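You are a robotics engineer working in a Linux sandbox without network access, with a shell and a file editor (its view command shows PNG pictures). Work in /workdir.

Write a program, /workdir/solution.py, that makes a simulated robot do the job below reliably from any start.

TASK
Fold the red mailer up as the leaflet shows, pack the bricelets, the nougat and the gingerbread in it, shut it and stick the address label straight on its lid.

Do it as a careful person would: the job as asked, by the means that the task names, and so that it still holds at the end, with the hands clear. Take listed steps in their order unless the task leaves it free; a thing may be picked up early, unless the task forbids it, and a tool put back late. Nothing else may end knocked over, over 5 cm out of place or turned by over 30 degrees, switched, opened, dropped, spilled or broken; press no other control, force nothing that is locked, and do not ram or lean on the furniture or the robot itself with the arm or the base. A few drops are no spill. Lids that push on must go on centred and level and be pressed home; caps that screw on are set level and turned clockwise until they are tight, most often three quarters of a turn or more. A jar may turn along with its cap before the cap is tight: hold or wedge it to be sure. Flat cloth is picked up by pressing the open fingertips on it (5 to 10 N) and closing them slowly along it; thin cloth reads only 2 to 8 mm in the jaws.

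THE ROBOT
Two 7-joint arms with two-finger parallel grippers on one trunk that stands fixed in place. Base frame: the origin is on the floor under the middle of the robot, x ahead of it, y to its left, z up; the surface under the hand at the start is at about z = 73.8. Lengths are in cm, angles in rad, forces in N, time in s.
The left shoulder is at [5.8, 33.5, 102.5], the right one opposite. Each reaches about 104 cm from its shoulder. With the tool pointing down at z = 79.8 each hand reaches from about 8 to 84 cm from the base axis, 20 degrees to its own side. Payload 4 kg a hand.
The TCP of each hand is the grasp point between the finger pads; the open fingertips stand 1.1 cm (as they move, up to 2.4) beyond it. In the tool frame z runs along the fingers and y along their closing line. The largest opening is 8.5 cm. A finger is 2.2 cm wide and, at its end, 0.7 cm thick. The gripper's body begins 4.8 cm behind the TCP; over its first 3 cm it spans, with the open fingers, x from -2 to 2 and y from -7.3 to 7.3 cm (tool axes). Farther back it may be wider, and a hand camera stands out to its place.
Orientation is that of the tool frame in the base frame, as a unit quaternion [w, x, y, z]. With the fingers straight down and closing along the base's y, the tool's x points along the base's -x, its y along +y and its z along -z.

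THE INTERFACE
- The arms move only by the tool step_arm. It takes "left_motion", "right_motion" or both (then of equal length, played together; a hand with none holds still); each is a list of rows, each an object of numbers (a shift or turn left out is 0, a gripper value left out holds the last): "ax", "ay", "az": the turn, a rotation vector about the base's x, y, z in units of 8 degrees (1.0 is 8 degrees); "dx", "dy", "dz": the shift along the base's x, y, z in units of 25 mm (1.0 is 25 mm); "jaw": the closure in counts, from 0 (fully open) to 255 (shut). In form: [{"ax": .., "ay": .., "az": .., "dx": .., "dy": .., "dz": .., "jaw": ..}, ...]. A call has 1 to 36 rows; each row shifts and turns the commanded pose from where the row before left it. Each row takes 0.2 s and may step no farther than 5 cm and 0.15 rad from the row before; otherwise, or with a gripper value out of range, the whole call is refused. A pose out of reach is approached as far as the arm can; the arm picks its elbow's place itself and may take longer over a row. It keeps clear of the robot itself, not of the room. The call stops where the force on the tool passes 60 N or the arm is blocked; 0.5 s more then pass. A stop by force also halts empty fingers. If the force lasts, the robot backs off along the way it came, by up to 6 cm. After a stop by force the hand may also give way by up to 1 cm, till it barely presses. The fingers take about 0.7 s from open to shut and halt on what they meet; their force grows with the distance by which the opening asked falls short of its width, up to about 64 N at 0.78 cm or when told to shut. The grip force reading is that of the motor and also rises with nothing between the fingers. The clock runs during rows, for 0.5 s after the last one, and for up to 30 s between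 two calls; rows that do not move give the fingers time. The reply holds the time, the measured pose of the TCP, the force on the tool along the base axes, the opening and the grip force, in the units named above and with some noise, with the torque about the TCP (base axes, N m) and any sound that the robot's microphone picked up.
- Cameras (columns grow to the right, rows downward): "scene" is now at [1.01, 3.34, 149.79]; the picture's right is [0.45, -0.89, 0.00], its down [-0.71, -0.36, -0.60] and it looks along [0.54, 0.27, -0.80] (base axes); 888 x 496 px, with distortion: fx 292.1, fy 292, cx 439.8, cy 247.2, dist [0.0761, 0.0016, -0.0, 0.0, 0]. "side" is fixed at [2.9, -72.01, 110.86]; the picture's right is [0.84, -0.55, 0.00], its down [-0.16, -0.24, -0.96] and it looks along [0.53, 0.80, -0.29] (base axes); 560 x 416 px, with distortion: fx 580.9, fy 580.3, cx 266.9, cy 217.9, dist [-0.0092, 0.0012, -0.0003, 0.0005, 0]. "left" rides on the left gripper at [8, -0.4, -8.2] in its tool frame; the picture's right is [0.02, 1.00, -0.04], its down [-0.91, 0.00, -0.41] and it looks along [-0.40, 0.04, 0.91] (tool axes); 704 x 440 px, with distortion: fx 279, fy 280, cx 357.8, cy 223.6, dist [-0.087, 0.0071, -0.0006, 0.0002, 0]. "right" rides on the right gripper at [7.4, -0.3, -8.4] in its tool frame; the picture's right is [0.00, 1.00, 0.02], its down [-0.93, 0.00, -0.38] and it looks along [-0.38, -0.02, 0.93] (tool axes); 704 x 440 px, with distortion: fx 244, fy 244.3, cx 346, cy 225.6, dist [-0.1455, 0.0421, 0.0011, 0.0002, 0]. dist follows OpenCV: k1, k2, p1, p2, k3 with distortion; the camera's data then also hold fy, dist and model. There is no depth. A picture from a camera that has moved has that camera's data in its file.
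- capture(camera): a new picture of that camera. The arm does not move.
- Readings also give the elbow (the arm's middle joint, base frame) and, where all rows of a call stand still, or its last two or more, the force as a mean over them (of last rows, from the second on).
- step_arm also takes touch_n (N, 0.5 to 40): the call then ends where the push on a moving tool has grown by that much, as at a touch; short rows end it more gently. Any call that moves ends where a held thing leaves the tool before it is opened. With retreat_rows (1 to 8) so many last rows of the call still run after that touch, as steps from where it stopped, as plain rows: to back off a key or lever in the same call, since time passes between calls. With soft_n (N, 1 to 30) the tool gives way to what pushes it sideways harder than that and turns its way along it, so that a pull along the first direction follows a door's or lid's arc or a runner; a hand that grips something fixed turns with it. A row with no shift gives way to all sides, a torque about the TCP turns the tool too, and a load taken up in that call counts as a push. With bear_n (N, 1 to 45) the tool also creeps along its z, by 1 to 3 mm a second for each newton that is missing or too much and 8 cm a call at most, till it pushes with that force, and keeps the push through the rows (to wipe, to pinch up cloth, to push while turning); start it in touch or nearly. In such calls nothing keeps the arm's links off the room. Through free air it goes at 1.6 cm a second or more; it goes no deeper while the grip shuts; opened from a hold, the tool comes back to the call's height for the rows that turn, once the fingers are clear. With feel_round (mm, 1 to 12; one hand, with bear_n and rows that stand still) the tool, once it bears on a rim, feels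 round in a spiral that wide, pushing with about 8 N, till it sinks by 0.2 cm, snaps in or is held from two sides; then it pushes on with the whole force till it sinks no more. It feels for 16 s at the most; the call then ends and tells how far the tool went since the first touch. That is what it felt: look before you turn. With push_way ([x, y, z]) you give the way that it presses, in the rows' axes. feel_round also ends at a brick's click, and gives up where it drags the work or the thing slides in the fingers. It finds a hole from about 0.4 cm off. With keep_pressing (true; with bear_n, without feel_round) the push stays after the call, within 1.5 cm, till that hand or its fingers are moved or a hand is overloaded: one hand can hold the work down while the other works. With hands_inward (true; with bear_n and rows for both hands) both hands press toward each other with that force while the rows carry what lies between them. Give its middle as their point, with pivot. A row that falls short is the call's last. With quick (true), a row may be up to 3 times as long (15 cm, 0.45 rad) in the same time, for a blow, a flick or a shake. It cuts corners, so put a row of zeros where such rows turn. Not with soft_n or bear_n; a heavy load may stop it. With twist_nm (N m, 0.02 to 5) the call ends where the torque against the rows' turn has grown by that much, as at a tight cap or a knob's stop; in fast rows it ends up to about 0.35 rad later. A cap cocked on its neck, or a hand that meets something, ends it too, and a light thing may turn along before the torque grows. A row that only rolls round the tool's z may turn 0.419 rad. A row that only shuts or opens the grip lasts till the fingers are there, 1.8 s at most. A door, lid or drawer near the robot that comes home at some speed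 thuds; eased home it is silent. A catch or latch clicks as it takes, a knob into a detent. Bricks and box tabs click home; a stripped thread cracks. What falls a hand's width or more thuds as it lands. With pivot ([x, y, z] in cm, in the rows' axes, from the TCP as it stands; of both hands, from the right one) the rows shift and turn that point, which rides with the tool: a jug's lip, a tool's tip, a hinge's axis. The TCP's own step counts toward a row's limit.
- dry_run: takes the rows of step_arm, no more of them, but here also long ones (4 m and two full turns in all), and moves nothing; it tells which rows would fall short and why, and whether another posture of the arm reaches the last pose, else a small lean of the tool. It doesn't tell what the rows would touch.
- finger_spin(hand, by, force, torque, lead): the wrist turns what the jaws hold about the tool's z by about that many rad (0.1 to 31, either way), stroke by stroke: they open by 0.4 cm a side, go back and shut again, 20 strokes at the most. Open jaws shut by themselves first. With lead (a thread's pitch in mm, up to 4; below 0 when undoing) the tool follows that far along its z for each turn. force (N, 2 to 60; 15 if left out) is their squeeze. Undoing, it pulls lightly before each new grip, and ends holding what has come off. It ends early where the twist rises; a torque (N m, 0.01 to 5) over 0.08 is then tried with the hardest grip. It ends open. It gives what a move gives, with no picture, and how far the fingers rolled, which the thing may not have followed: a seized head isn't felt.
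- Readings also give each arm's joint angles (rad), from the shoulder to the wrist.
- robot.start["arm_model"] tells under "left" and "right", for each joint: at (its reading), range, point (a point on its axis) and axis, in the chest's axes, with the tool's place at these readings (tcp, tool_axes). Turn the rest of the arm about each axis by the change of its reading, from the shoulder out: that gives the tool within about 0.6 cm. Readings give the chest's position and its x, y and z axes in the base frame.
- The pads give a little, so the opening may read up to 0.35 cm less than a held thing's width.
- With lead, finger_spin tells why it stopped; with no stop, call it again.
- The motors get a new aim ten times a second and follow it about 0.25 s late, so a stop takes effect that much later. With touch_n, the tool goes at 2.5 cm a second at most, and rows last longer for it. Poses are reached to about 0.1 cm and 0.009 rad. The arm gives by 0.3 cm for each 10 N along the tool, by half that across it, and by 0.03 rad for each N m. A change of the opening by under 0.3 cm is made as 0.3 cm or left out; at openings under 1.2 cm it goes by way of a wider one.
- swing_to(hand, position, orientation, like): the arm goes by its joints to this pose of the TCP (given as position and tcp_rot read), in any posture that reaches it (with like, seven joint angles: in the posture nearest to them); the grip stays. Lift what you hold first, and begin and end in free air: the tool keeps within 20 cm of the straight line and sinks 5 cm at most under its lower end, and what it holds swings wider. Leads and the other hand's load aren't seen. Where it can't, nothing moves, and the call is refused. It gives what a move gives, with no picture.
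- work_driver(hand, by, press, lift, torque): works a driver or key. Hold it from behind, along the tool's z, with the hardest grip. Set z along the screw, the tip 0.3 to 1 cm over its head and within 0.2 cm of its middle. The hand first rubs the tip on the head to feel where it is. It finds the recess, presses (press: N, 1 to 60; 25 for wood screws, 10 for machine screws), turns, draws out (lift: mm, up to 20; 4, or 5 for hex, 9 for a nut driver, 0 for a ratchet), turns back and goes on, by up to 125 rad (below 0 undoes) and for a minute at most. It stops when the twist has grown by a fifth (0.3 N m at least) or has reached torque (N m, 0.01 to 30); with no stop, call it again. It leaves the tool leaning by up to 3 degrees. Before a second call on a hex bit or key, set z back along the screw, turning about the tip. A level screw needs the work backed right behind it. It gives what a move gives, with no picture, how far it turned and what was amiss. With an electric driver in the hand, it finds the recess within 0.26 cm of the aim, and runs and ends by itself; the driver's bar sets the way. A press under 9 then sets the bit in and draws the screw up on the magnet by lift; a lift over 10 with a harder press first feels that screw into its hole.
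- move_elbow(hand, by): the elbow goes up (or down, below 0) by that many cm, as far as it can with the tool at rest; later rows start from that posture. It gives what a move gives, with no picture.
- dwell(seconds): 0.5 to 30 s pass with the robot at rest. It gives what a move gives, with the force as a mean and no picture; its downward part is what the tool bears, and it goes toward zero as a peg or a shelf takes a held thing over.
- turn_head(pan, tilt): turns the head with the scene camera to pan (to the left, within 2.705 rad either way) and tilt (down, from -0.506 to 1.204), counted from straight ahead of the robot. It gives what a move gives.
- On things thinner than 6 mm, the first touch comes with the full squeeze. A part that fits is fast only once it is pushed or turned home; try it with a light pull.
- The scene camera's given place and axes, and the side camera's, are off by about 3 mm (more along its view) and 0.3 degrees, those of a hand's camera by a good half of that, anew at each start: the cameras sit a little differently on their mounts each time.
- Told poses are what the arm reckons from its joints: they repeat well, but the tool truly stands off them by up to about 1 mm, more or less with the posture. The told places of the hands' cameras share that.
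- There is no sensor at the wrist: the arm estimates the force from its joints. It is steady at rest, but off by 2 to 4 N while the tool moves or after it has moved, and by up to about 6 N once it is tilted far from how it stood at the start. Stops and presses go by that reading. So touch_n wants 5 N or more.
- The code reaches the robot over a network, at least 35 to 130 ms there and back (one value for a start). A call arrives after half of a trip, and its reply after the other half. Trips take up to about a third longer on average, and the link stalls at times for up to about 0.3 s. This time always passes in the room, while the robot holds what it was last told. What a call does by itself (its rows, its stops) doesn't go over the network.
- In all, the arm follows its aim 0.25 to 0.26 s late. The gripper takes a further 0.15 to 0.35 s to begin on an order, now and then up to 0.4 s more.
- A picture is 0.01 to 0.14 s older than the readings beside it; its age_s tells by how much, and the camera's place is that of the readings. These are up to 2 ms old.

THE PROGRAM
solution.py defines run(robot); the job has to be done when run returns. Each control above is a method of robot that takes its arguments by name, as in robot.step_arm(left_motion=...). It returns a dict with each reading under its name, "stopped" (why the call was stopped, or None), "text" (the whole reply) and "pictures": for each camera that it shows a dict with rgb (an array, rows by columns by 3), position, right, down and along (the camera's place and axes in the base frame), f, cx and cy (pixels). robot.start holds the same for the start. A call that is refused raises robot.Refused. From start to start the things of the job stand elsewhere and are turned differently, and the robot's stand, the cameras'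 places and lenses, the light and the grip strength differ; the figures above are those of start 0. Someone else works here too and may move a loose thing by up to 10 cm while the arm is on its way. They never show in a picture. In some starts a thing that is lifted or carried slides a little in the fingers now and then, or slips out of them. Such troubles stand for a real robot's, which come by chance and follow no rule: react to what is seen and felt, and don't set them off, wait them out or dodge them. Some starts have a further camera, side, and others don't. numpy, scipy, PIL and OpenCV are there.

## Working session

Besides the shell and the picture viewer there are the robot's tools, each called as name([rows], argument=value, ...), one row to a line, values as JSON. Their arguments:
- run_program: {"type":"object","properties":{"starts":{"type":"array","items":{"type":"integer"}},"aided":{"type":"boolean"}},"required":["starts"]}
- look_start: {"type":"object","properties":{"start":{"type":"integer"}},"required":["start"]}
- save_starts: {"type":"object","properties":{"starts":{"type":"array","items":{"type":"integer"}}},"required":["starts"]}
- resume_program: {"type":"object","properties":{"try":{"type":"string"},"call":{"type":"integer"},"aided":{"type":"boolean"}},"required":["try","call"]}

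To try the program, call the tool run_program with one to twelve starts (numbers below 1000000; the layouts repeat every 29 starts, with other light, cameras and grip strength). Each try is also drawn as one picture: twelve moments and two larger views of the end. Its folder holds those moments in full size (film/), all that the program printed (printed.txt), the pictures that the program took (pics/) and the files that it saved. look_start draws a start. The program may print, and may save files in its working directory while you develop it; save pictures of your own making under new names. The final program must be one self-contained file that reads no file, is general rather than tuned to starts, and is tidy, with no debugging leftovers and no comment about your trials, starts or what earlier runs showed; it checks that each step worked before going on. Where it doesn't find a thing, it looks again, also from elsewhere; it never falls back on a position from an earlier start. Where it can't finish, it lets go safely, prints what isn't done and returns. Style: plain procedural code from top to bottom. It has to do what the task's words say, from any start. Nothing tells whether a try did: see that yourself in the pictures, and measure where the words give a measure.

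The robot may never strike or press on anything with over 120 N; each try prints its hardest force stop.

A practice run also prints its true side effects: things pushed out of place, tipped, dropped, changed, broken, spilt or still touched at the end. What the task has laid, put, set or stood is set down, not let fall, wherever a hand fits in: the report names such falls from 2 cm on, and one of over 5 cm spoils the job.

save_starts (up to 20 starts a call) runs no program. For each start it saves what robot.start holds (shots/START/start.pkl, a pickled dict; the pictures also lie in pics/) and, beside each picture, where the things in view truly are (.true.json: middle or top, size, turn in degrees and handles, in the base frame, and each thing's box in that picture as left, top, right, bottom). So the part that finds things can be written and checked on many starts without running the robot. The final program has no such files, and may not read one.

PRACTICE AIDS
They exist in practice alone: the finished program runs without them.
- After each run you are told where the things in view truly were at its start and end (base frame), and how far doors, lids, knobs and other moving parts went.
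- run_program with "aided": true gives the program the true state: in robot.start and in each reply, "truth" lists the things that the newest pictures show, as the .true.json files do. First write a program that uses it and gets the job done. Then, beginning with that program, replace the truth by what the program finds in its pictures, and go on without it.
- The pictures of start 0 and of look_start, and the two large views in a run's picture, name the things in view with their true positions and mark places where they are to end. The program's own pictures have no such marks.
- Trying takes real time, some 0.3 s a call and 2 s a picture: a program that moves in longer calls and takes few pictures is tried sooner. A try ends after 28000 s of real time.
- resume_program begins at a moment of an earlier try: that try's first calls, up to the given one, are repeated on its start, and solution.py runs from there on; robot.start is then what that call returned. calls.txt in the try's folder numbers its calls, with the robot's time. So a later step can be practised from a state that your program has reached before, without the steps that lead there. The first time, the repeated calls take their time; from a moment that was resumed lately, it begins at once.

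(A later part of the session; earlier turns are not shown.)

```bash
cd /workdir && cat src/f_fold.py
```

```text
# ---------------------------------------------------------------- front and back walls

OPEN_BOX = {"back": 4, "lid": 5, "tuck": 3}


def pinching(side):
    return 0.08 < gap(side) < 0.5


def slide_blank():
    """Pushes the flat blank by its edges, with the fingertips' narrow sides, until it lies square over the table's edge."""
    def pushing(places, height, away):
        paths = {side: [] for side in SIDES}
        for place in places:
            work_at(place)
            for side, (point, outward) in spots.items():
                paths[side].append(at(point + (1.1 + away) * outward + height * UP, down(-90 * outward[0], -0.07 * outward[0])))
        return paths

    for _ in range(8):
        goal, spots = next_push(state.box)
        if goal is None:
            return
        way = way_to(goal, state.box)
        move(pushing(way[:1], 9, 0.8))
        move(pushing(way[:1], 1, 0.8))
        if locate() < 0.6:
            move(pushing(way[:1], -0.25, 0.8), step=0.5)
            move(pushing(way, -0.25, -0.15), step=0.4)
            move(pushing(way[-1:], 0.3, 0.6), step=0.5)
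        move({side: [here(side, (0, 0, 9))] for side in SIDES})
        locate(others=[{}] + way[2::2])
    raise Trouble("the blank does not follow the hands")


def press_floor():
    """Slides the blank over the table's edge and sets the nearer hand's open fingertips firmly on its floor."""
    locate()
    for _ in range(3):
        slide_blank()
        side = LEFT if state.box["y"] > 0 else RIGHT
        go(side, *[at((side * 3.8, 2.5, z), down(0), OPEN) for z in (8, 0.6)])
        if locate() < 0.7:
            press(side, 18)
            return side
        go(side, here(side, (0, 0, 8)))
    raise Trouble("the blank does not stay in place")


def wall_grip(side):
    return down(-side * 90, side * 0.45)


def pinch_front(side, opening, lead):
    """Takes the front wall from above and stands it upright; it may lean outward by the lead."""
    tool = wall_grip(side)
    go(side, at((side * 7.5, -5.85 - lead, 9.5), tool, opening), at((side * 5, -5.85 - lead, 4.3), tool, opening))
    for first in (opening, 2, 2):
        go(side, *[at((side * 5, -5.85 - lead * g / opening, 4.3), tool, g) for g in span(first, 0, 1)])
        wait(0.5)
        if pinching(side) and np.linalg.norm(force(side)) < 9:
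            state.box["front"] = 90
            return True
    leave_front(side)
    return False


def leave_front(side):
    go(side, here(side, opening=4))
    go(side, here(side, (side * 3, 0, 8)))


def hook_front(side, angle):
    """Gets a fingertip under the front wall at that angle, creases the wall past upright and takes hold of it."""
    tool, u = down(180, side * 0.1, -0.35), side * 6
    below = [at((u, -13.6, -2.9), tool), at((u, -13, -3.1), tool)] if angle == 0 else []
    arc = [(a, np.interp(a, [0, 30], [6.1, 5.6])) for a in span(angle, 128, 6)]
    go(side, at((u + side * 12, -8, 14), tool), at((u + side * 5, -14, 9), tool), at((u, -15.2, 2), tool), *below)
    go(side, *[at((u, -6.89 - r * cos(a) - 0.1 * sin(a), r * sin(a) - 0.36), tool) for a, r in arc], step=1)
    go(side, at((u, -11, 4.5), tool), at((u, -12, 9.5), tool))
    return pinch_front(side, OPEN, 2.15)


def raise_front():
    side = state.holder = -press_floor()
    for _ in range(3):
        if hook_front(side, 0):
            return
        locate({"front": 20}, SIDES, ({"front": 0}, {"front": 60}))
    raise Trouble("the front wall did not come up")


def crease_back():
    """Swings the floor over the pinned lid, far enough for the back wall to stay up, and slides the box to its place."""
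    side = state.holder

    def swung(angle, radius=11.8):
        wall = np.interp(angle, [90, 150], [90, 115])
        point = (side * 5, 5.85 - radius * cos(angle) - 4.2 * cos(wall), 0.1 + radius * sin(angle) + 4.2 * sin(wall))
        return at(point, turn(X, 90 - wall) @ wall_grip(side))

    go(-side, here(-side, (0, 0, 3)))
    pull = np.clip(state.overhang["x"] - 41, 0, 8)
    state.box.update(zip("xyz", placed(state.overhang, (0, -pull, 0))), yaw=state.overhang["yaw"])
    work_at(state.box)
    go(side, swung(0, 11.7), step=1)
    pin = down(side * 90, -side * 0.55, -0.15)
    go(-side, at((-side * 6, 29, 4), pin), at((-side * 6, 29, 1), pin))
    press(-side, 22)
    go(side, *[swung(a) for a in span(0, 150, 6)])
    go(side, *[swung(a) for a in span(150, 90, 8)])
    go(-side, here(-side, (0, 0, 3)), at((-side * 18, 24, 14), pin), at((-side * 30, 16, 22), down(180)))
    go(side, *[swung(a, np.interp(a, [0, 20], [11.7, 12])) for a in span(90, 0, 6)])
    creases = {"back": 12, "lid": 5, "tuck": 3}
    locate(creases, others=({"back": 56}, {"back": 20}))
    if not pinching(side) or state.box["back"] < 40:
        raise Trouble("the back wall did not stay up")
    work_at(state.bench)
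    go(side, swung(0, 11.7), step=1)
    state.box.update(state.bench)
    locate(creases)


def set_back():
    """Presses the back wall nearly flat onto the floor, so that it springs back no farther than upright."""
    side = state.holder

    def pushing(angle):
        radius = np.interp(angle, [60, 90, 120], [13, 12, 6.3])
        lean = np.interp(angle, [125, 145], [0.8, 0.2])
        point = (side * np.interp(angle, [90, 145], [9.5, 4.5]), 6.95 + radius * cos(angle), 0.2 + radius * sin(angle))
        return at(point, down(180, side * lean, 0.2))

    pin, tool = down(180, -side * 0.25), down(180, side * 0.8)
    go(-side, at((-side * 22, 1, 8), pin), at((-side * 20.5, 1, 0.6), pin))
    press(-side, 18)
    leave_front(side)
    go(side, at((side * 21, -3, 13), tool), at((side * 21, 17, 9), tool), pushing(state.box["back"] - 17))
    go(side, *[pushing(a) for a in span(state.box["back"] - 17, 161, 6)], step=1.5)
    wait(3)
    go(side, *[pushing(a) for a in span(161, 70, 5)], step=1.5)
    go(side, at((side * 21, 11, 12), tool), at((side * 21, -3, 13), tool))
    go(-side, at((-side * 20.5, 1, 3), pin), *[at((-side * 18.5, 1.2, z), down(180), OPEN) for z in (3, 0.6)])
    press(-side, 22)
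    for _ in range(3):
        locate({**OPEN_BOX, "front": 8, "back": 8}, [side], ({"front": 42, "back": 90}, {"front": 42, "back": 60}))
        if hook_front(side, 20):
            return go(-side, here(-side, (0, 0, 8)))
    raise Trouble("the front wall could not be taken again")


# ---------------------------------------------------------------- the double side walls

def fold_ears(side):
    """Sweeps both ears of a side well past square, so that they spring back to about square."""
    def behind(end, angle, tool, height, radius=4.0):
        along, normal = vec(side * cos(angle), -end * sin(angle), 0), vec(side * sin(angle), end * cos(angle), 0)
        finger = 0.1 + 1.1 * abs(normal @ tool[:, 0]) + 0.9 * abs(normal @ tool[:, 1])
        return vec(side * 9.07, end * 5.85, height) + radius * along + finger * normal

    def under_wing(angle):
        return down(180, side * np.interp(angle, [60, 125], [1.2, 0.8]), np.interp(angle, [60, 125], [0, -0.45]))

    tool = under_wing(0)
    start = behind(1, 0, tool, 2.3) + vec(side * 0.5, 2.7, 0)
    go(side, at(start - 8 * tool[:, 2] + 12 * UP, tool), at(start - 5 * tool[:, 2], tool), at(start, tool))
    go(side, *[at(behind(1, a, under_wing(a), 2, np.interp(a, [0, 60], [4.5, 4])), under_wing(a))
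               for a in span(0, 162, 12)], step=1)
    wait(2)
    tool = under_wing(150)
    go(side, *[at(behind(1, a, tool, 2), tool) for a in span(162, 75, 12)], at((side * 13, 0, 3), tool), step=1.5)
    tool = down(180, side * 0.35)
    start = behind(-1, -10, tool, 3)
    go(side, at((side * 14, -1, 10), tool), at(start + 7 * UP, tool), at(start, tool))
    go(side, *[at(behind(-1, a, tool, 3), tool) for a in span(0, 148, 12)], step=1)
    wait(2)
    go(side, *[at(behind(-1, a, tool, 3), tool) for a in span(148, 70, 12)], at((side * 14, -3, 10), tool), step=1.5)
    state.box.update({("front ear", side): 82, ("back ear", side): 85})


def stand_back_wall(side):
    """Nudges the back wall upright, or its ear would hold the side wall's top up."""
    tool, pushing = down(180, side * 0.8), down(180, side * 0.8, 0.25)
    aside = at((side * 24, 2, 13), tool)
    go(side, aside)
    for v in (6.4, 5.4, None):
        locate({**OPEN_BOX, "back": 10}, [side])
        if state.box["back"] > 86 or v is None:
            return
        go(side, at((side * 21, 15.5, 12), tool), at((side * 9.5, 15.5, 12), tool))
        go(side, at((side * 9.5, v, 12), pushing), step=1)
        go(side, at((side * 9.5, 10, 12), pushing), step=0.3)
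        go(side, at((side * 21, 12, 13), tool), aside)


def raise_flap(side, first):
    """Tips the box to get a fingertip under the side flap's end, and lifts the flap upright."""
    roll, pivot, lean = (12, 15.5, 20) if first else (14, 9.4, 0)
    tool, pivot, foot = down(180, side * 0.42), vec(-side * pivot, 0, 0), vec(0, -5.85, 0.1)
    rest = state.aim[-side]

    def held(tip, wall):
        tipping, leaning = turn(Y, -side * tip), turn(X, wall)
        tcp = pivot + tipping @ (foot + leaning @ (local(state.box, rest[0]) - foot) - pivot)
        return placed(state.box, tcp), state.axes @ tipping @ leaning @ state.axes.T @ rest[1], 0

    def hook(angle, tip=0, shift=(0, 0, 0)):
        end = pivot + turn(Y, -side * tip) @ (vec(side * (9.3 + 14.55 * cos(angle)), -1.5, 14.55 * sin(angle)) - pivot)
        return at(end + 2.6 * tool[:, 2] + 1.35 * side * np.sign(tool[0, 1]) * tool[:, 1] + shift, tool)

    move({-side: [held(roll, 0)], side: [hook(-3, roll, (side * 1.5, 0, 8))]})
    go(side, hook(-3, roll, (side * 1.5, 0, 0)))
    go(side, hook(-3, roll), step=1)
    parts = span(0, 1, 0.15)
    move({-side: [held(roll * (1 - f), lean * min(1, 3 * f)) for f in parts],
          side: [hook(38 * f, roll * (1 - f)) for f in parts]}, step=1)
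    go(side, *[hook(a) for a in span(38, 88, 4)])
    go(-side, rest)
    locate({("outer", side): 8}, [-side], ({("outer", side): 88}, {("outer", side): 45}, {("outer", side): 0}))
    return state.box["outer", side] > 70


def roll_in(side):
    """One finger backs the outer wall while the other rolls the inner wall over; shutting the jaws clicks its tabs home."""
    slanted, upright = down(180, side * 0.42), down(180)
    outer_finger = side * np.sign(upright[0, 1])

    def over(angle, opening):
        radius = np.interp(angle, [0, 90], [4.3, 4.6])
        finger = 0.1 + max(0, 0.7 * cos(angle + 23), 1.35 * cos(angle + 23) - 0.5 * sin(angle + 23))
        u = 9.3 - 0.5 * sin(angle / 2) - radius * sin(angle) + finger * cos(angle)
        z = 7.3 + 0.5 * cos(angle / 2) + radius * cos(angle) + finger * sin(angle)
        return at((side * u, -1.5, z), slanted, opening, -outer_finger)

    def astride(height, opening):
        return at((side * 9.5, -1.5, height), upright, opening, outer_finger)

    go(side, *[over(0, g) for g in span(0, 6.8, 0.5)])
    go(side, *[over(a, 6.8) for a in span(0, 90, 6)])
    go(side, astride(5.2, 4.9), astride(4.5, 4), step=0.15, turn_step=0.04)
    for height in (4.3, 3.6):
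        go(side, *[astride(height, g) for g in span(min(gap(side) + 0.5, 3.5), 1.4, 0.35)])
        go(side, (*astride(height, 0.7)[:2], 0))
        wait(1)
        locked = 0.45 < gap(side) < 0.85
        go(side, at((side * 9.1, -1.5, height), upright, 3))
        if locked:
            break
    go(side, at((side * 9.1, -1.5, 10), upright, 3), at((side * 12, -5, 13), upright, 4), at((side * 22, -5, 14), upright, 4))
    return locked


def build_side(side, first):
    """Builds one double wall while the other hand holds the front wall."""
    fold_ears(side)
    for _ in range(3):
        stand_back_wall(side)
        if raise_flap(side, first):
            break
        go(side, here(side, (side * 3, -2, 8)))
    else:
        raise Trouble("the side flap did not come up")
    clamped = roll_in(side)
    locked, sprung = [{(name, side): angle for name, angle in zip(("outer", "top", "inner", "front ear", "back ear"), angles)}
                      for angles in ((90, 82, 98, 90, 90), (50, 30, 70, 90, 90))]
    locate({**OPEN_BOX, ("outer", side): 5}, [side], (locked, sprung))
    if not clamped or state.box["outer", side] < 75:
        raise Trouble("the side wall's tabs did not lock")
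    state.box.update(locked)


def first_side():
    build_side(-state.holder, True)


def second_side():
    side = state.holder
    leave_front(side)
    go(side, at((side * 24, -6, 16), down(180)))
    for opening, lead in ((4, 0.35), (6, 1.0), (OPEN, 2.15)):
        state.box["front"] = 83
        locate({**OPEN_BOX, "front": 4}, [-side])
        if pinch_front(-side, opening, lead):
            break
    else:
        raise Trouble("the front wall could not be taken")
    locate(OPEN_BOX, [side])
    build_side(side, False)
    leave_front(-side)
    move({s: [at((s * 24, -6, 16), down(180)), home(s)] for s in SIDES})
    for s in SIDES:
        swing_home(s)
    state.box["front"] = 83
    locate({**OPEN_BOX, "front": 4})
```

```bash
cd /workdir && cat src/g_lid.py src/h_label.py src/y_run.py src/z_dev.py; cat dev/mk dev/lg dev/ed.py dev/h.py
```

```text
# ---------------------------------------------------------------- the lid

FINGERTIPS = np.array([(i * x, j * y, z) for i in (-1, 1) for j in (-1, 1) for x, y, z in ((1.1, 0.7, 0), (0.7, 1.35, -0.5))])


def lid_end(lean, back=84):
    """The middle of the crease between lid and tuck, with the lid leaning forward from upright."""
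    return vec(0, 5.85 + 7.2 * cos(back) - 11.4 * sin(lean), 0.1 + 7.2 * sin(back) + 11.4 * cos(lean))


def on_tuck(side, lean=-2.5, tuck=0.0, opening=0.0, radius=3.6):
    """The jaws over the tuck's end, with the tuck leaning forward from upright."""
    point = lid_end(lean) + vec(side * (2.24 + 0.35 * radius), -radius * sin(tuck), radius * cos(tuck))
    return at(point, turn(X, tuck) @ down(-side * 90, side * 0.35), opening)


def fold_wing(side):
    """One hand steadies the lid by its tuck; the other folds a wing far enough in for it to pass the side wall."""
    def tool(angle):
        return down(180, side * 0.45, np.interp(angle, [60, 165], [0, -0.4]))

    def behind(angle):
        normal = vec(side * sin(angle), cos(angle), 0)
        finger = 0.1 + np.max(-FINGERTIPS @ tool(angle).T @ normal)
        return at(vec(side * (8.5 + 4.6 * cos(angle)), 6.9 - 4.6 * sin(angle), 13.8) + finger * normal, tool(angle))

    creases = {**OPEN_BOX, ("wing", side): 20}
    move({-side: [at((-side * 20, 0, 26), down(180, -side * 0.35), 5)], side: [at((side * 22, 2, 18), tool(0))]})
    for _ in range(3):
        locate(creases, [side])
        go(-side, on_tuck(-side, opening=5, radius=9), on_tuck(-side, opening=5))
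        go(-side, *[on_tuck(-side, opening=g) for g in span(5, 0, 1)])
        wait(0.5)
        if pinching(-side):
            break
        go(-side, on_tuck(-side, opening=5, radius=9))
    else:
        raise Trouble("the tuck could not be taken")
    for farthest in (170, 174, 178):
        go(side, at((side * 19, 10.5, 15), tool(0)), *[behind(a) for a in span(-25, farthest, 12)])
        wait(3)
        go(side, *[behind(a) for a in span(farthest, 80, 10)], at((side * 20, 0, 17), tool(0)))
        locate(creases, [side], ({("wing", side): 95}, {("wing", side): 10}))
        if state.box["wing", side] > 87:
            return
    raise Trouble("a wing did not stay folded")


def fold_wings():
    side = state.holder
    go(RIGHT, home(RIGHT))
    swing_home(RIGHT)
    fold_wing(side)
    go(-side, on_tuck(-side, opening=4))
    go(-side, on_tuck(-side, opening=4, radius=9), at((-side * 22, 2, 26), down(180, -side * 0.35)))
    fold_wing(-side)


def side_view(side):
    """Where a hand's camera sees the lid from the side."""
    return at((side * 24, 1, 12), down(side * 90, side * 0.4), OPEN)


def fold_tuck():
    """The hand that is still on the tuck turns it down while the other holds the box by its side wall."""
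    side, tool = state.holder, down(180, 0, -0.25)
    u = -side * 9.08
    go(-side, at((-side * 16, -4, 14), tool, 3), at((u, -4.5, 10), tool, 3), at((u, -3.6, 5.3), tool, 3))
    go(-side, at((u, -3.6, 5.3), tool))
    go(side, *[on_tuck(side, -2.5 - 17.5 * f, 75 * f) for f in span(0, 1, 0.1)])
    wait(3)
    go(side, *[on_tuck(side, -20 + 16 * f, 75 - 25 * f) for f in span(0, 1, 0.2)])
    go(side, on_tuck(side, -4, 50, 4))
    go(side, on_tuck(side, -4, 50, 4, 9))
    go(-side, at((u, -3.6, 5.3), tool, 3))
    go(-side, at((u, -4.5, 10), tool, 3), at((-side * 22, -3, 12), tool, 3))
    go(side, at((side * 6, 2, 28), down(-side * 90, side * 0.35), 4), at((side * 26, 0, 28), down(-side * 120), 4))
    swing_home(side)
    move({s: [side_view(s)] for s in SIDES})
    locate({**OPEN_BOX, "tuck": 15}, SIDES, ({"tuck": 54}, {"tuck": 10}))
    if state.box["tuck"] < 35:
        raise Trouble("the tuck did not stay folded")


def tuck_in(side):
    """Jaws astride the lid's end curl the tuck in behind the front wall, while the other hand backs the box."""
    def touching(point, pitch, opening, finger):
        tool = turn(X, pitch) @ down(side * 90, side * 0.4)
        return at(point + vec(side * 1.8, -0.4 * sin(pitch), 0.4 * cos(pitch)), tool, opening, finger * np.sign(tool[1, 1]))

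    def astride(lean, fold, radius, pitch, opening=None, away=0.0):
        tuck = lean + fold
        away += 0.1 + max(0, 0.7 * cos(tuck - pitch), 1.35 * cos(tuck - pitch) - 0.5 * sin(tuck - pitch))
        point = lid_end(lean, 88) + radius * vec(0, -sin(tuck), cos(tuck)) + away * vec(0, cos(tuck), sin(tuck))
        return touching(point, pitch, opening or radius * sin(fold) / cos(lean - pitch) + 0.2, -1)

    def on_lid(lean, pitch, opening):
        point = lid_end(lean, 88) + 3.3 * vec(0, sin(lean), -cos(lean)) + 0.1 * vec(0, cos(lean), sin(lean))
        return touching(point, pitch, opening, 1)

    lean, fold = np.clip(state.box["back"] + state.box["lid"] - 90, -10, 50), state.box["tuck"]
    backing = down(0, -side * 0.15, 0.1)
    move({side: [at((side * 20, 6, 28), down(side * 90, side * 0.4), OPEN), astride(lean, 47 - lean, 2.5, 0, OPEN, 5)],
          -side: [at((-side * 24, 8, 14), down(-side * 45), OPEN), at((-side * 24, 12, 12), down(0), OPEN)]})
    go(side, *[astride(lean + (50 - lean) * f, fold + (66 - fold) * f, 2 + 0.8 * f, 0, OPEN) for f in span(0, 1, 0.1)])
    go(-side, at((-side * 18, 11, 6), backing, OPEN), at((0, 10.5, 5), backing, OPEN))
    go(-side, at((0, 7, 5), backing, OPEN), step=1)
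    go(side, *[astride(50 + 2 * f, 66 + 44 * f, 2.8 + 0.8 * f, 17 * f) for f in span(0, 1, 0.08)])
    go(side, *[astride(52 + 16 * f, 110 - 6 * f, 3.6 - 0.4 * f, 17 + 10 * f) for f in span(0, 1, 0.2)])
    go(side, on_lid(69, 20, 4.3))
    go(-side, at((0, 11, 8), backing, OPEN), at((-side * 18, 11, 18), backing, OPEN))
    go(side, on_lid(69, 15, 4.6), on_lid(70, 0, 6.5), on_lid(72, 0, OPEN), step=0.5, turn_step=0.06)
    go(side, *[on_lid(a, 0, OPEN) for a in span(72, 93, 2)], touch_n=10)
    go(side, here(side, (side * 3, 0, 9)))


def shut_lid():
    for _ in range(3):
        tuck_in(state.holder)
        move({side: [side_view(side)] for side in SIDES})
        locate({"front": 3, "back": 3, "lid": 10, "tuck": 10}, SIDES,
               ({"back": 90, "lid": 90, "tuck": 90}, {"back": 88, "lid": 45, "tuck": 60}))
        if state.box["back"] + state.box["lid"] > 172:
            return
    raise Trouble("the lid did not stay shut")


# ---------------------------------------------------------------- the label

LID = 7.35
LABEL_SPOT = vec(2, -BAND / 2, LID)
LABEL_GRIP = vec(-2.8, -3.05, 0)


def level_tool(heading, pitch=0.0):
    """Tool axes with the jaws one above the other, pointing that far from +v toward +u."""
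    return frame((sin(heading) * cos(pitch), cos(heading) * cos(pitch), -sin(pitch)), (cos(heading), -sin(heading), 0))


def take_label():
    """Pinches the label's overhanging corner and peels it off the feeder."""
    go_home()
    for side in SIDES:
        swing_home(side)
    state.label = look_round(spot_label, "label")
    work_at({**state.label, "yaw": -90})
    go(LEFT, at((0, 3, 9), down(180), OPEN))
    seen = measure_label(look(LEFT), state.label)
    if seen["fit"] > 0.6:
        state.label = seen
    go(LEFT, at((-8, -6, 12), down(180), 2))
    work_at(state.label)
    for state.heading in sorted(span(50, 90, 2), key=lambda heading: abs(heading - 70)):
        tool = level_tool(state.heading)
        if leeway(LEFT, at(LABEL_GRIP - 2.5 * tool[:, 2], tool)) > 7:
            break
    swing(LEFT, at(LABEL_GRIP - 6 * tool[:, 2] + 8 * UP, tool, 2))
    for _ in range(3):
        go(LEFT, at(LABEL_GRIP - 5 * tool[:, 2], tool, 2))
        go(LEFT, at(LABEL_GRIP, tool, 2), step=1)
        go(LEFT, at(LABEL_GRIP, tool))
        go(LEFT, *[at(LABEL_GRIP + shift, tool) for shift in ((0, 0.1, 1), (0.3, 0.5, 2.5), (0.8, 1, 4), (1.5, 2, 6), (1.5, 2, 9))], step=0.6)
        return


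def lay_label():
    """Lays the label flat on the lid, squares it, and presses it on."""
    toward = level_tool(state.heading)[:, 2]

    def laying(back, height, pitch):
        return at(LABEL_SPOT + LABEL_GRIP + back * toward + height * UP, level_tool(state.heading, pitch))

    def misplaced():
        guess = {**state.label, **dict(zip("xyz", placed(state.box, LABEL_SPOT + 0.2 * UP))), "yaw": state.box["yaw"]}
        seen = measure_label(look("scene", RIGHT), guess)
        return local(state.box, placed(seen, (0, 0, 0))) - LABEL_SPOT, wrap(seen["yaw"] - state.box["yaw"]), seen["fit"]

    locate()
    press = down(90)
    move({LEFT: [laying(2, 9, 5)], RIGHT: [at((12, 3, 20), press, OPEN)]})
    go(LEFT, laying(2, 5, 11), laying(1, 3.3, 20), laying(0.3, 1.7, 29), step=0.4)
    misplaced()
    go(RIGHT, at((8, 2, 14), press, 3.5), at((3.5, 0.5, 10), press, 3.5))
    go(RIGHT, at((3.5, 0.5, LID - 0.4), press, 3.5), step=0.4)
    wait(1)
    go(LEFT, here(LEFT, (0, 0, 0.6), 1.5))
    go(LEFT, here(LEFT, -4 * toward), step=0.2)
    go(LEFT, here(LEFT, (-9, 1, 5)))
    for u in (1, -1.8, 6):
        go(RIGHT, here(RIGHT, (0, 0, 2.5)), at((u, 0, LID + 2), press, 5.5))
        go(RIGHT, at((u, 0, LID - 0.4), press, 5.5), step=0.6)
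    go(RIGHT, here(RIGHT, (0, 0, 3)), at((0, 3, 22), press, OPEN))
    misplaced()


# ---------------------------------------------------------------- the job

def let_go():
    """Opens both hands and lifts them clear."""
    for side in SIDES:
        try:
            state.aim[side] = (*pose(side), gap(side))
            go(side, here(side, opening=min(gap(side) + 2, OPEN)))
            go(side, here(side, (0, 0, max(3, state.table + 22 - pose(side)[0][2]))), step=2)
        except (Trouble, state.robot.Refused) as trouble:
            print(f"The {HAND[side]} hand could not be lifted clear: {trouble}")


def run(robot):
    state.robot, state.readings, state.mounts, state.aim = robot, dict(robot.start), {}, {}
    state.table, state.origin, state.axes = 73.8, np.zeros(3), np.eye(3)
    steps = [
        ("find the things", survey),
        ("make room", make_room),
        ("raise the front wall", raise_front),
        ("raise the back wall", crease_back),
        ("set the back wall upright", set_back),
        ("build the first side", first_side),
        ("build the second side", second_side),
        ("pack the bricelets", pack, "bricelets"),
        ("pack the nougat", pack, "nougat"),
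        ("pack the gingerbread", pack, "gingerbread"),
        ("fold the wings", fold_wings),
        ("fold the tuck", fold_tuck),
        ("shut the lid", shut_lid),
        ("take the label", take_label),
        ("stick the label on", lay_label),
    ]
    for number, (_, step, *arguments) in enumerate(steps):
        try:
            step(*arguments)
        except (Trouble, robot.Refused) as trouble:
            let_go()
            print(f"Stopped: {trouble}. Not done: " + ", ".join(entry[0] for entry in steps[number:]) + ".")
            return
    print("The mailer is folded, packed, shut and labelled.")


# ================================================================ development wrapper (not part of the final file)
import sys as _sys, pickle as _pk, base64 as _b64, traceback as _tb, zlib as _z
_D = dict(n=0, T={}, step=0, sph={})
np.set_printoptions(precision=2, suppress=True, linewidth=200)
def _log(*a):
    with open('log.txt', 'a') as f: print(*a, file=f)
def _short(n): return ''.join(w[0] for w in n.split()) if ' ' in n else n
def _v(a, k=1): return '(' + ' '.join(f'{x:.{k}f}' for x in a) + ')'
class _Proxy:
    def __init__(s, r): s.r = r; s.start = r.start; s.Refused = r.Refused
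    def __getattr__(s, name):
        def call(**kw):
            f = _sys._getframe(1)
            while f.f_code.co_name in ('move', 'go', 'wait', 'swing', 'look', '<listcomp>', '<lambda>'): f = f.f_back
            _D['n'] += 1
            try: r = getattr(s.r, name)(**kw)
            except Exception as e: _log('!REFUSED', name, f.f_code.co_name, f.f_lineno, e); raise
            for t in r.get('truth', []) or []: _D['T'][t['name'].replace('red mailer ', '')] = dict(t, n=_D['n'])
            if name == 'capture':
                _D['sph'][_D['n']] = robot_spheres(); _pk.dump(_D['sph'], open('spheres.pkl', 'wb')); return r
            state.readings.update(r); _D['moved'] = _D['n']
            hs = [k for k in SIDES if HAND[k] + '_motion' in kw or kw.get('hand') == HAND[k]] or SIDES
            _log(f"#{_D['n']} {f.f_code.co_name}:{f.f_lineno}", *[f"{HAND[k][0].upper()}{_v(fingertips(k))} g{gap(k):.2f}/{r[HAND[k]+'_grip_force']:.1f} F{_v(state.axes.T @ r[HAND[k]+'_contact_force'], 0)}" for k in hs], _truth(_D['n']))
            with open('joints.txt', 'a') as o: print(_D['n'], f.f_code.co_name, *r['left_joint angles'], *r['right_joint angles'], file=o)
            if r['stopped']: _log('!STOP', r['stopped'][:100])
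            for l in r['text'].split('\n'):
                if l != 'taken' and not l.startswith(('t:', 'left_', 'right_', 'chest', 'head pan', 'stopped in row')) and 'joints allow' not in l:
                    _log('!TEXT', l[:250], *([r['left_joint angles'], r['right_joint angles']] if 'reach' in l else []))
            return r
        return call
def _truth(since):
    m = _D['T'].get('red mailer')
    if not m or m['n'] < since: return ''
    return f"| {_v(state.axes.T @ (vec(*m['centre']) - state.origin))} {wrap(m['yaw'] - bearing(state.axes[:, 0])):.0f} t{m['tilt']} " + ' '.join(f"{_short(n)}={t['now']:.0f}" for n, t in sorted(_D['T'].items()) if 'now' in t and abs(t['now']) > 1.5 and t['n'] >= since)
def _show(p, keys=None): return ' '.join(f"{k if isinstance(k, str) else k[0] + str(k[1])}={p[k]:.{2 if k in ('x','y','z','fit','width') else 1}f}" for k in (keys or p) if k in p and (keys or p[k]))
def _wrap(name, after):
    f = globals()[name]
    def g(*a, **k):
        r = f(*a, **k); after(r, *a, **k); return r
    globals()[name] = g
def _thing(n, p, off=0):
    t = _D['T'].get(n)
    return f"| err {_v(placed(p, (0, off, 0)) - t['centre'])} {wrap(p['yaw'] - t['yaw'], 180):.1f} {t['size']} t{t['tilt']}" if t and t['n'] > _D.get('moved', 0) else ''
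_wrap('locate', lambda r, creases=None, *a, **k: _log('=box', _show(state.box, ['x', 'y', 'yaw', *(creases or {}), 'fit']), _truth(_D.get('moved', 0))))
_wrap('measure_carton', lambda r, n, *a: _log('=' + n, _show(r), _thing(n, r)))
_wrap('measure_label', lambda r, *a, **k: _log('=label', _show(r), _thing('address label', r, BAND / 2)))
_wrap('find_edge', lambda r, *a: _log('=edge', _show(r)))
_wrap('calibrate', lambda r: _log('=cal', _show(state.box, ['x', 'y', 'z', 'yaw', 'fit']), (_D['T'].get('red mailer') or {}).get('centre')))
_wrap('choose_places', lambda r: _log('=places', _show(state.overhang), _show(state.bench)))
_wrap('match_outline', lambda r, v, c, sh, *a: r['fit'] <= 0.6 and sh is mailer and _log('!lowfit', _show(r)))
def _step(name):
    f = globals()[name]
    def g(*a):
        if _sys._getframe(1).f_code.co_name != 'run': return f(*a)
        i = _D['step']; _D['step'] += 1
        if i < _FROM or i > _TO: return
        if i == _FROM and _STATE:
            d = _pk.loads(_z.decompress(_b64.b64decode(_STATE))); _D['n'] = d.pop('n'); d['readings'].update(state.readings); vars(state).update(d)
        d = {k: v for k, v in vars(state).items() if k != 'robot'}; d['readings'] = {k: v for k, v in d['readings'].items() if k not in ('pictures', 'truth')}
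        _pk.dump(dict(d, n=_D['n']), open(f'state{i}.pkl', 'wb'))
        _log(f"STEP {i} {name} {a} call {_D['n']} t {state.readings['t']}", state.readings['left_joint angles'], state.readings['right_joint angles'])
        try: f(*a)
        except Exception: _log('!FAIL', _tb.format_exc()[-700:]); raise
    globals()[name] = g
for _n in _STEPS: _step(_n)
_run = run
def run(robot):
    _run(_Proxy(robot))
#!/usr/bin/env python3
"""dev/mk [final | TO | TRY FROM [TO]] : builds solution.py"""
import sys,glob,re,base64,zlib,pickle
a=sys.argv[1:]; s=''.join(open(f).read() for f in sorted(glob.glob('/workdir/src/[a-y]_*.py')) if not(a==['final'] and '/x_' in f))
if a!=['final']:
    st,fr,to=None,0,99
    if len(a)==1: to=int(a[0])
    elif a:
        fr=int(a[1]); to=int(a[2]) if len(a)>2 else 99; d=glob.glob(f'/workdir/runs/{a[0]}')[0]; b=open(f'{d}/state{fr}.pkl','rb').read(); st=base64.b64encode(zlib.compress(b)); print('resume',d.split('/')[-1],'call',pickle.loads(b)['n'])
    names=list(dict.fromkeys(re.findall(r'^        \("[^"]+", (\w+)',open('/workdir/src/y_run.py').read(),re.M)))
    s+=f'\n_STATE={st!r}\n_FROM,_TO,_STEPS={fr},{to},{names}\n'+open('/workdir/src/z_dev.py').read()
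open('/workdir/solution.py','w').write(s); compile(s,'solution.py','exec')
#!/bin/bash
# dev/lg RUN START STEPFROM [pattern] : log from that step on
f=$(ls -d /workdir/runs/*$1_start$2)/log.txt
sed -n "/^STEP $3 /,\$p" $f | grep -v '^  \|^$\|Traceback\|let_go' | grep -E "${4:-.}" | sed -E 's/\[[-0-9., ]{40,}\]//g; s/ t0 / /; s/-0([ )])/0\1/g' | cut -c1-${W:-165}
def sub(f,*pairs):
    import glob
    f=glob.glob(f'/workdir/src/{f}_*.py')[0] if len(f)==1 else f
    s=open(f).read()
    for a,b in pairs:
        assert a in s,(f,a)
        s=s.replace(a,b)
    open(f,'w').write(s)
def put(f,name,text):
    """replace the top-level function `name` by text"""
    import glob,re
    f=glob.glob(f'/workdir/src/{f}_*.py')[0]; s=open(f).read()
    m=re.search(r'^def '+name+r'\(.*?(?=^[^\s)]|\Z)',s,re.M|re.S); assert m,name
    open(f,'w').write(s[:m.start()]+(text.strip('\n')+'\n\n\n' if text.strip() else '')+s[m.end():])
"""offline harness"""
import sys,glob,pickle,time,json; sys.path.insert(0,'/workdir/dev')
import numpy as np
np.set_printoptions(precision=2,suppress=True,linewidth=200)
for f in sorted(glob.glob('/workdir/src/[a-y]_*.py')): exec(compile(open(f).read(),f,'exec'),globals())
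from summ import things
import rect
def startviews(s):
    d=pickle.load(open(f'/workdir/shots/{s}/start.pkl','rb')); state.readings=dict(d); state.mounts={}; state.table=73.8
    return {n:dict(p,name=n,rgb=np.asarray(p['rgb'],np.float32),spheres=robot_spheres()) for n,p in d['pictures'].items()}
def fileview(f):
    c=rect.load(f); return dict(c,name=f.split('_')[-1][:-4],rgb=c['rgb'].astype(np.float32),spheres=np.array([[0,0,-100,1.]]))
def draw(view,polys,scale=2,crop=True,col=(0,255,0),pad=30):
    eye,ax=camera_pose(view,state.mounts); c=dict(view,position=eye,right=ax[:,0],down=ax[:,1],along=ax[:,2])
    im=cv2.resize(view['rgb'].astype(np.uint8),None,fx=scale,fy=scale,interpolation=cv2.INTER_CUBIC); Q=[]
    for p in polys:
        P=np.vstack([np.linspace(a,b,8) for a,b in zip(p,np.roll(p,-1,0))]); d=(P-eye)@ax; P=P[d[:,2]>0.45*np.linalg.norm(d,axis=1)]
        if len(P)<2: continue
        q=(rect.project(c,P)+0.5)*scale-0.5; Q.append(q)
        cv2.polylines(im,[(q*8).astype(np.int32)],False,col,1,cv2.LINE_AA,3)
    if crop and Q:
        Q=np.vstack(Q); a=np.maximum(Q.min(0)-pad*scale,0).astype(int); b=(Q.max(0)+pad*scale).astype(int); im=im[a[1]:b[1],a[0]:b[0]]
    return im
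def sheet(ims,out,cols=3,w=600):
    ims=[cv2.resize(m,None,fx=w/max(m.shape[:2]),fy=w/max(m.shape[:2]),interpolation=cv2.INTER_AREA) for m in ims if m.size]
    h=max(m.shape[0] for m in ims); W=np.zeros((h*((len(ims)+cols-1)//cols),w*cols+2,3),np.uint8)
    for i,m in enumerate(ims): W[h*(i//cols):h*(i//cols)+m.shape[0],w*(i%cols):w*(i%cols)+m.shape[1]]=m
    cv2.imwrite(out,W[:,:,::-1])
def show(p): return ' '.join(f"{k if isinstance(k,str) else k[0]+str(k[1])}={v:.2f}" for k,v in p.items())
```

```bash
cd /workdir; ls runs | tail -30; ls dev shots
```

```text
031_start5
032_start5
033_start5
034_start5
035_start5
036_start0
036_start10
036_start11
036_start2
037_start0
037_start10
037_start11
037_start2
038_start2
039_start2
040_start2
041_start0
041_start10
041_start11
041_start2
042_start0
043_start0
043_start1
043_start10
043_start11
043_start3
043_start4
044_start0
044_start1
044_start30
dev:
B
L
ed.py
fake.py
fake2.py
h.py
lg
lib0.py
lib1.py
lib2.py
mk
mont.py
rect.py
run.py
st1.py
st2.py
st3.py
summ.py

shots:
0
1
10
11
2
3
4
5
6
7
8
9
```

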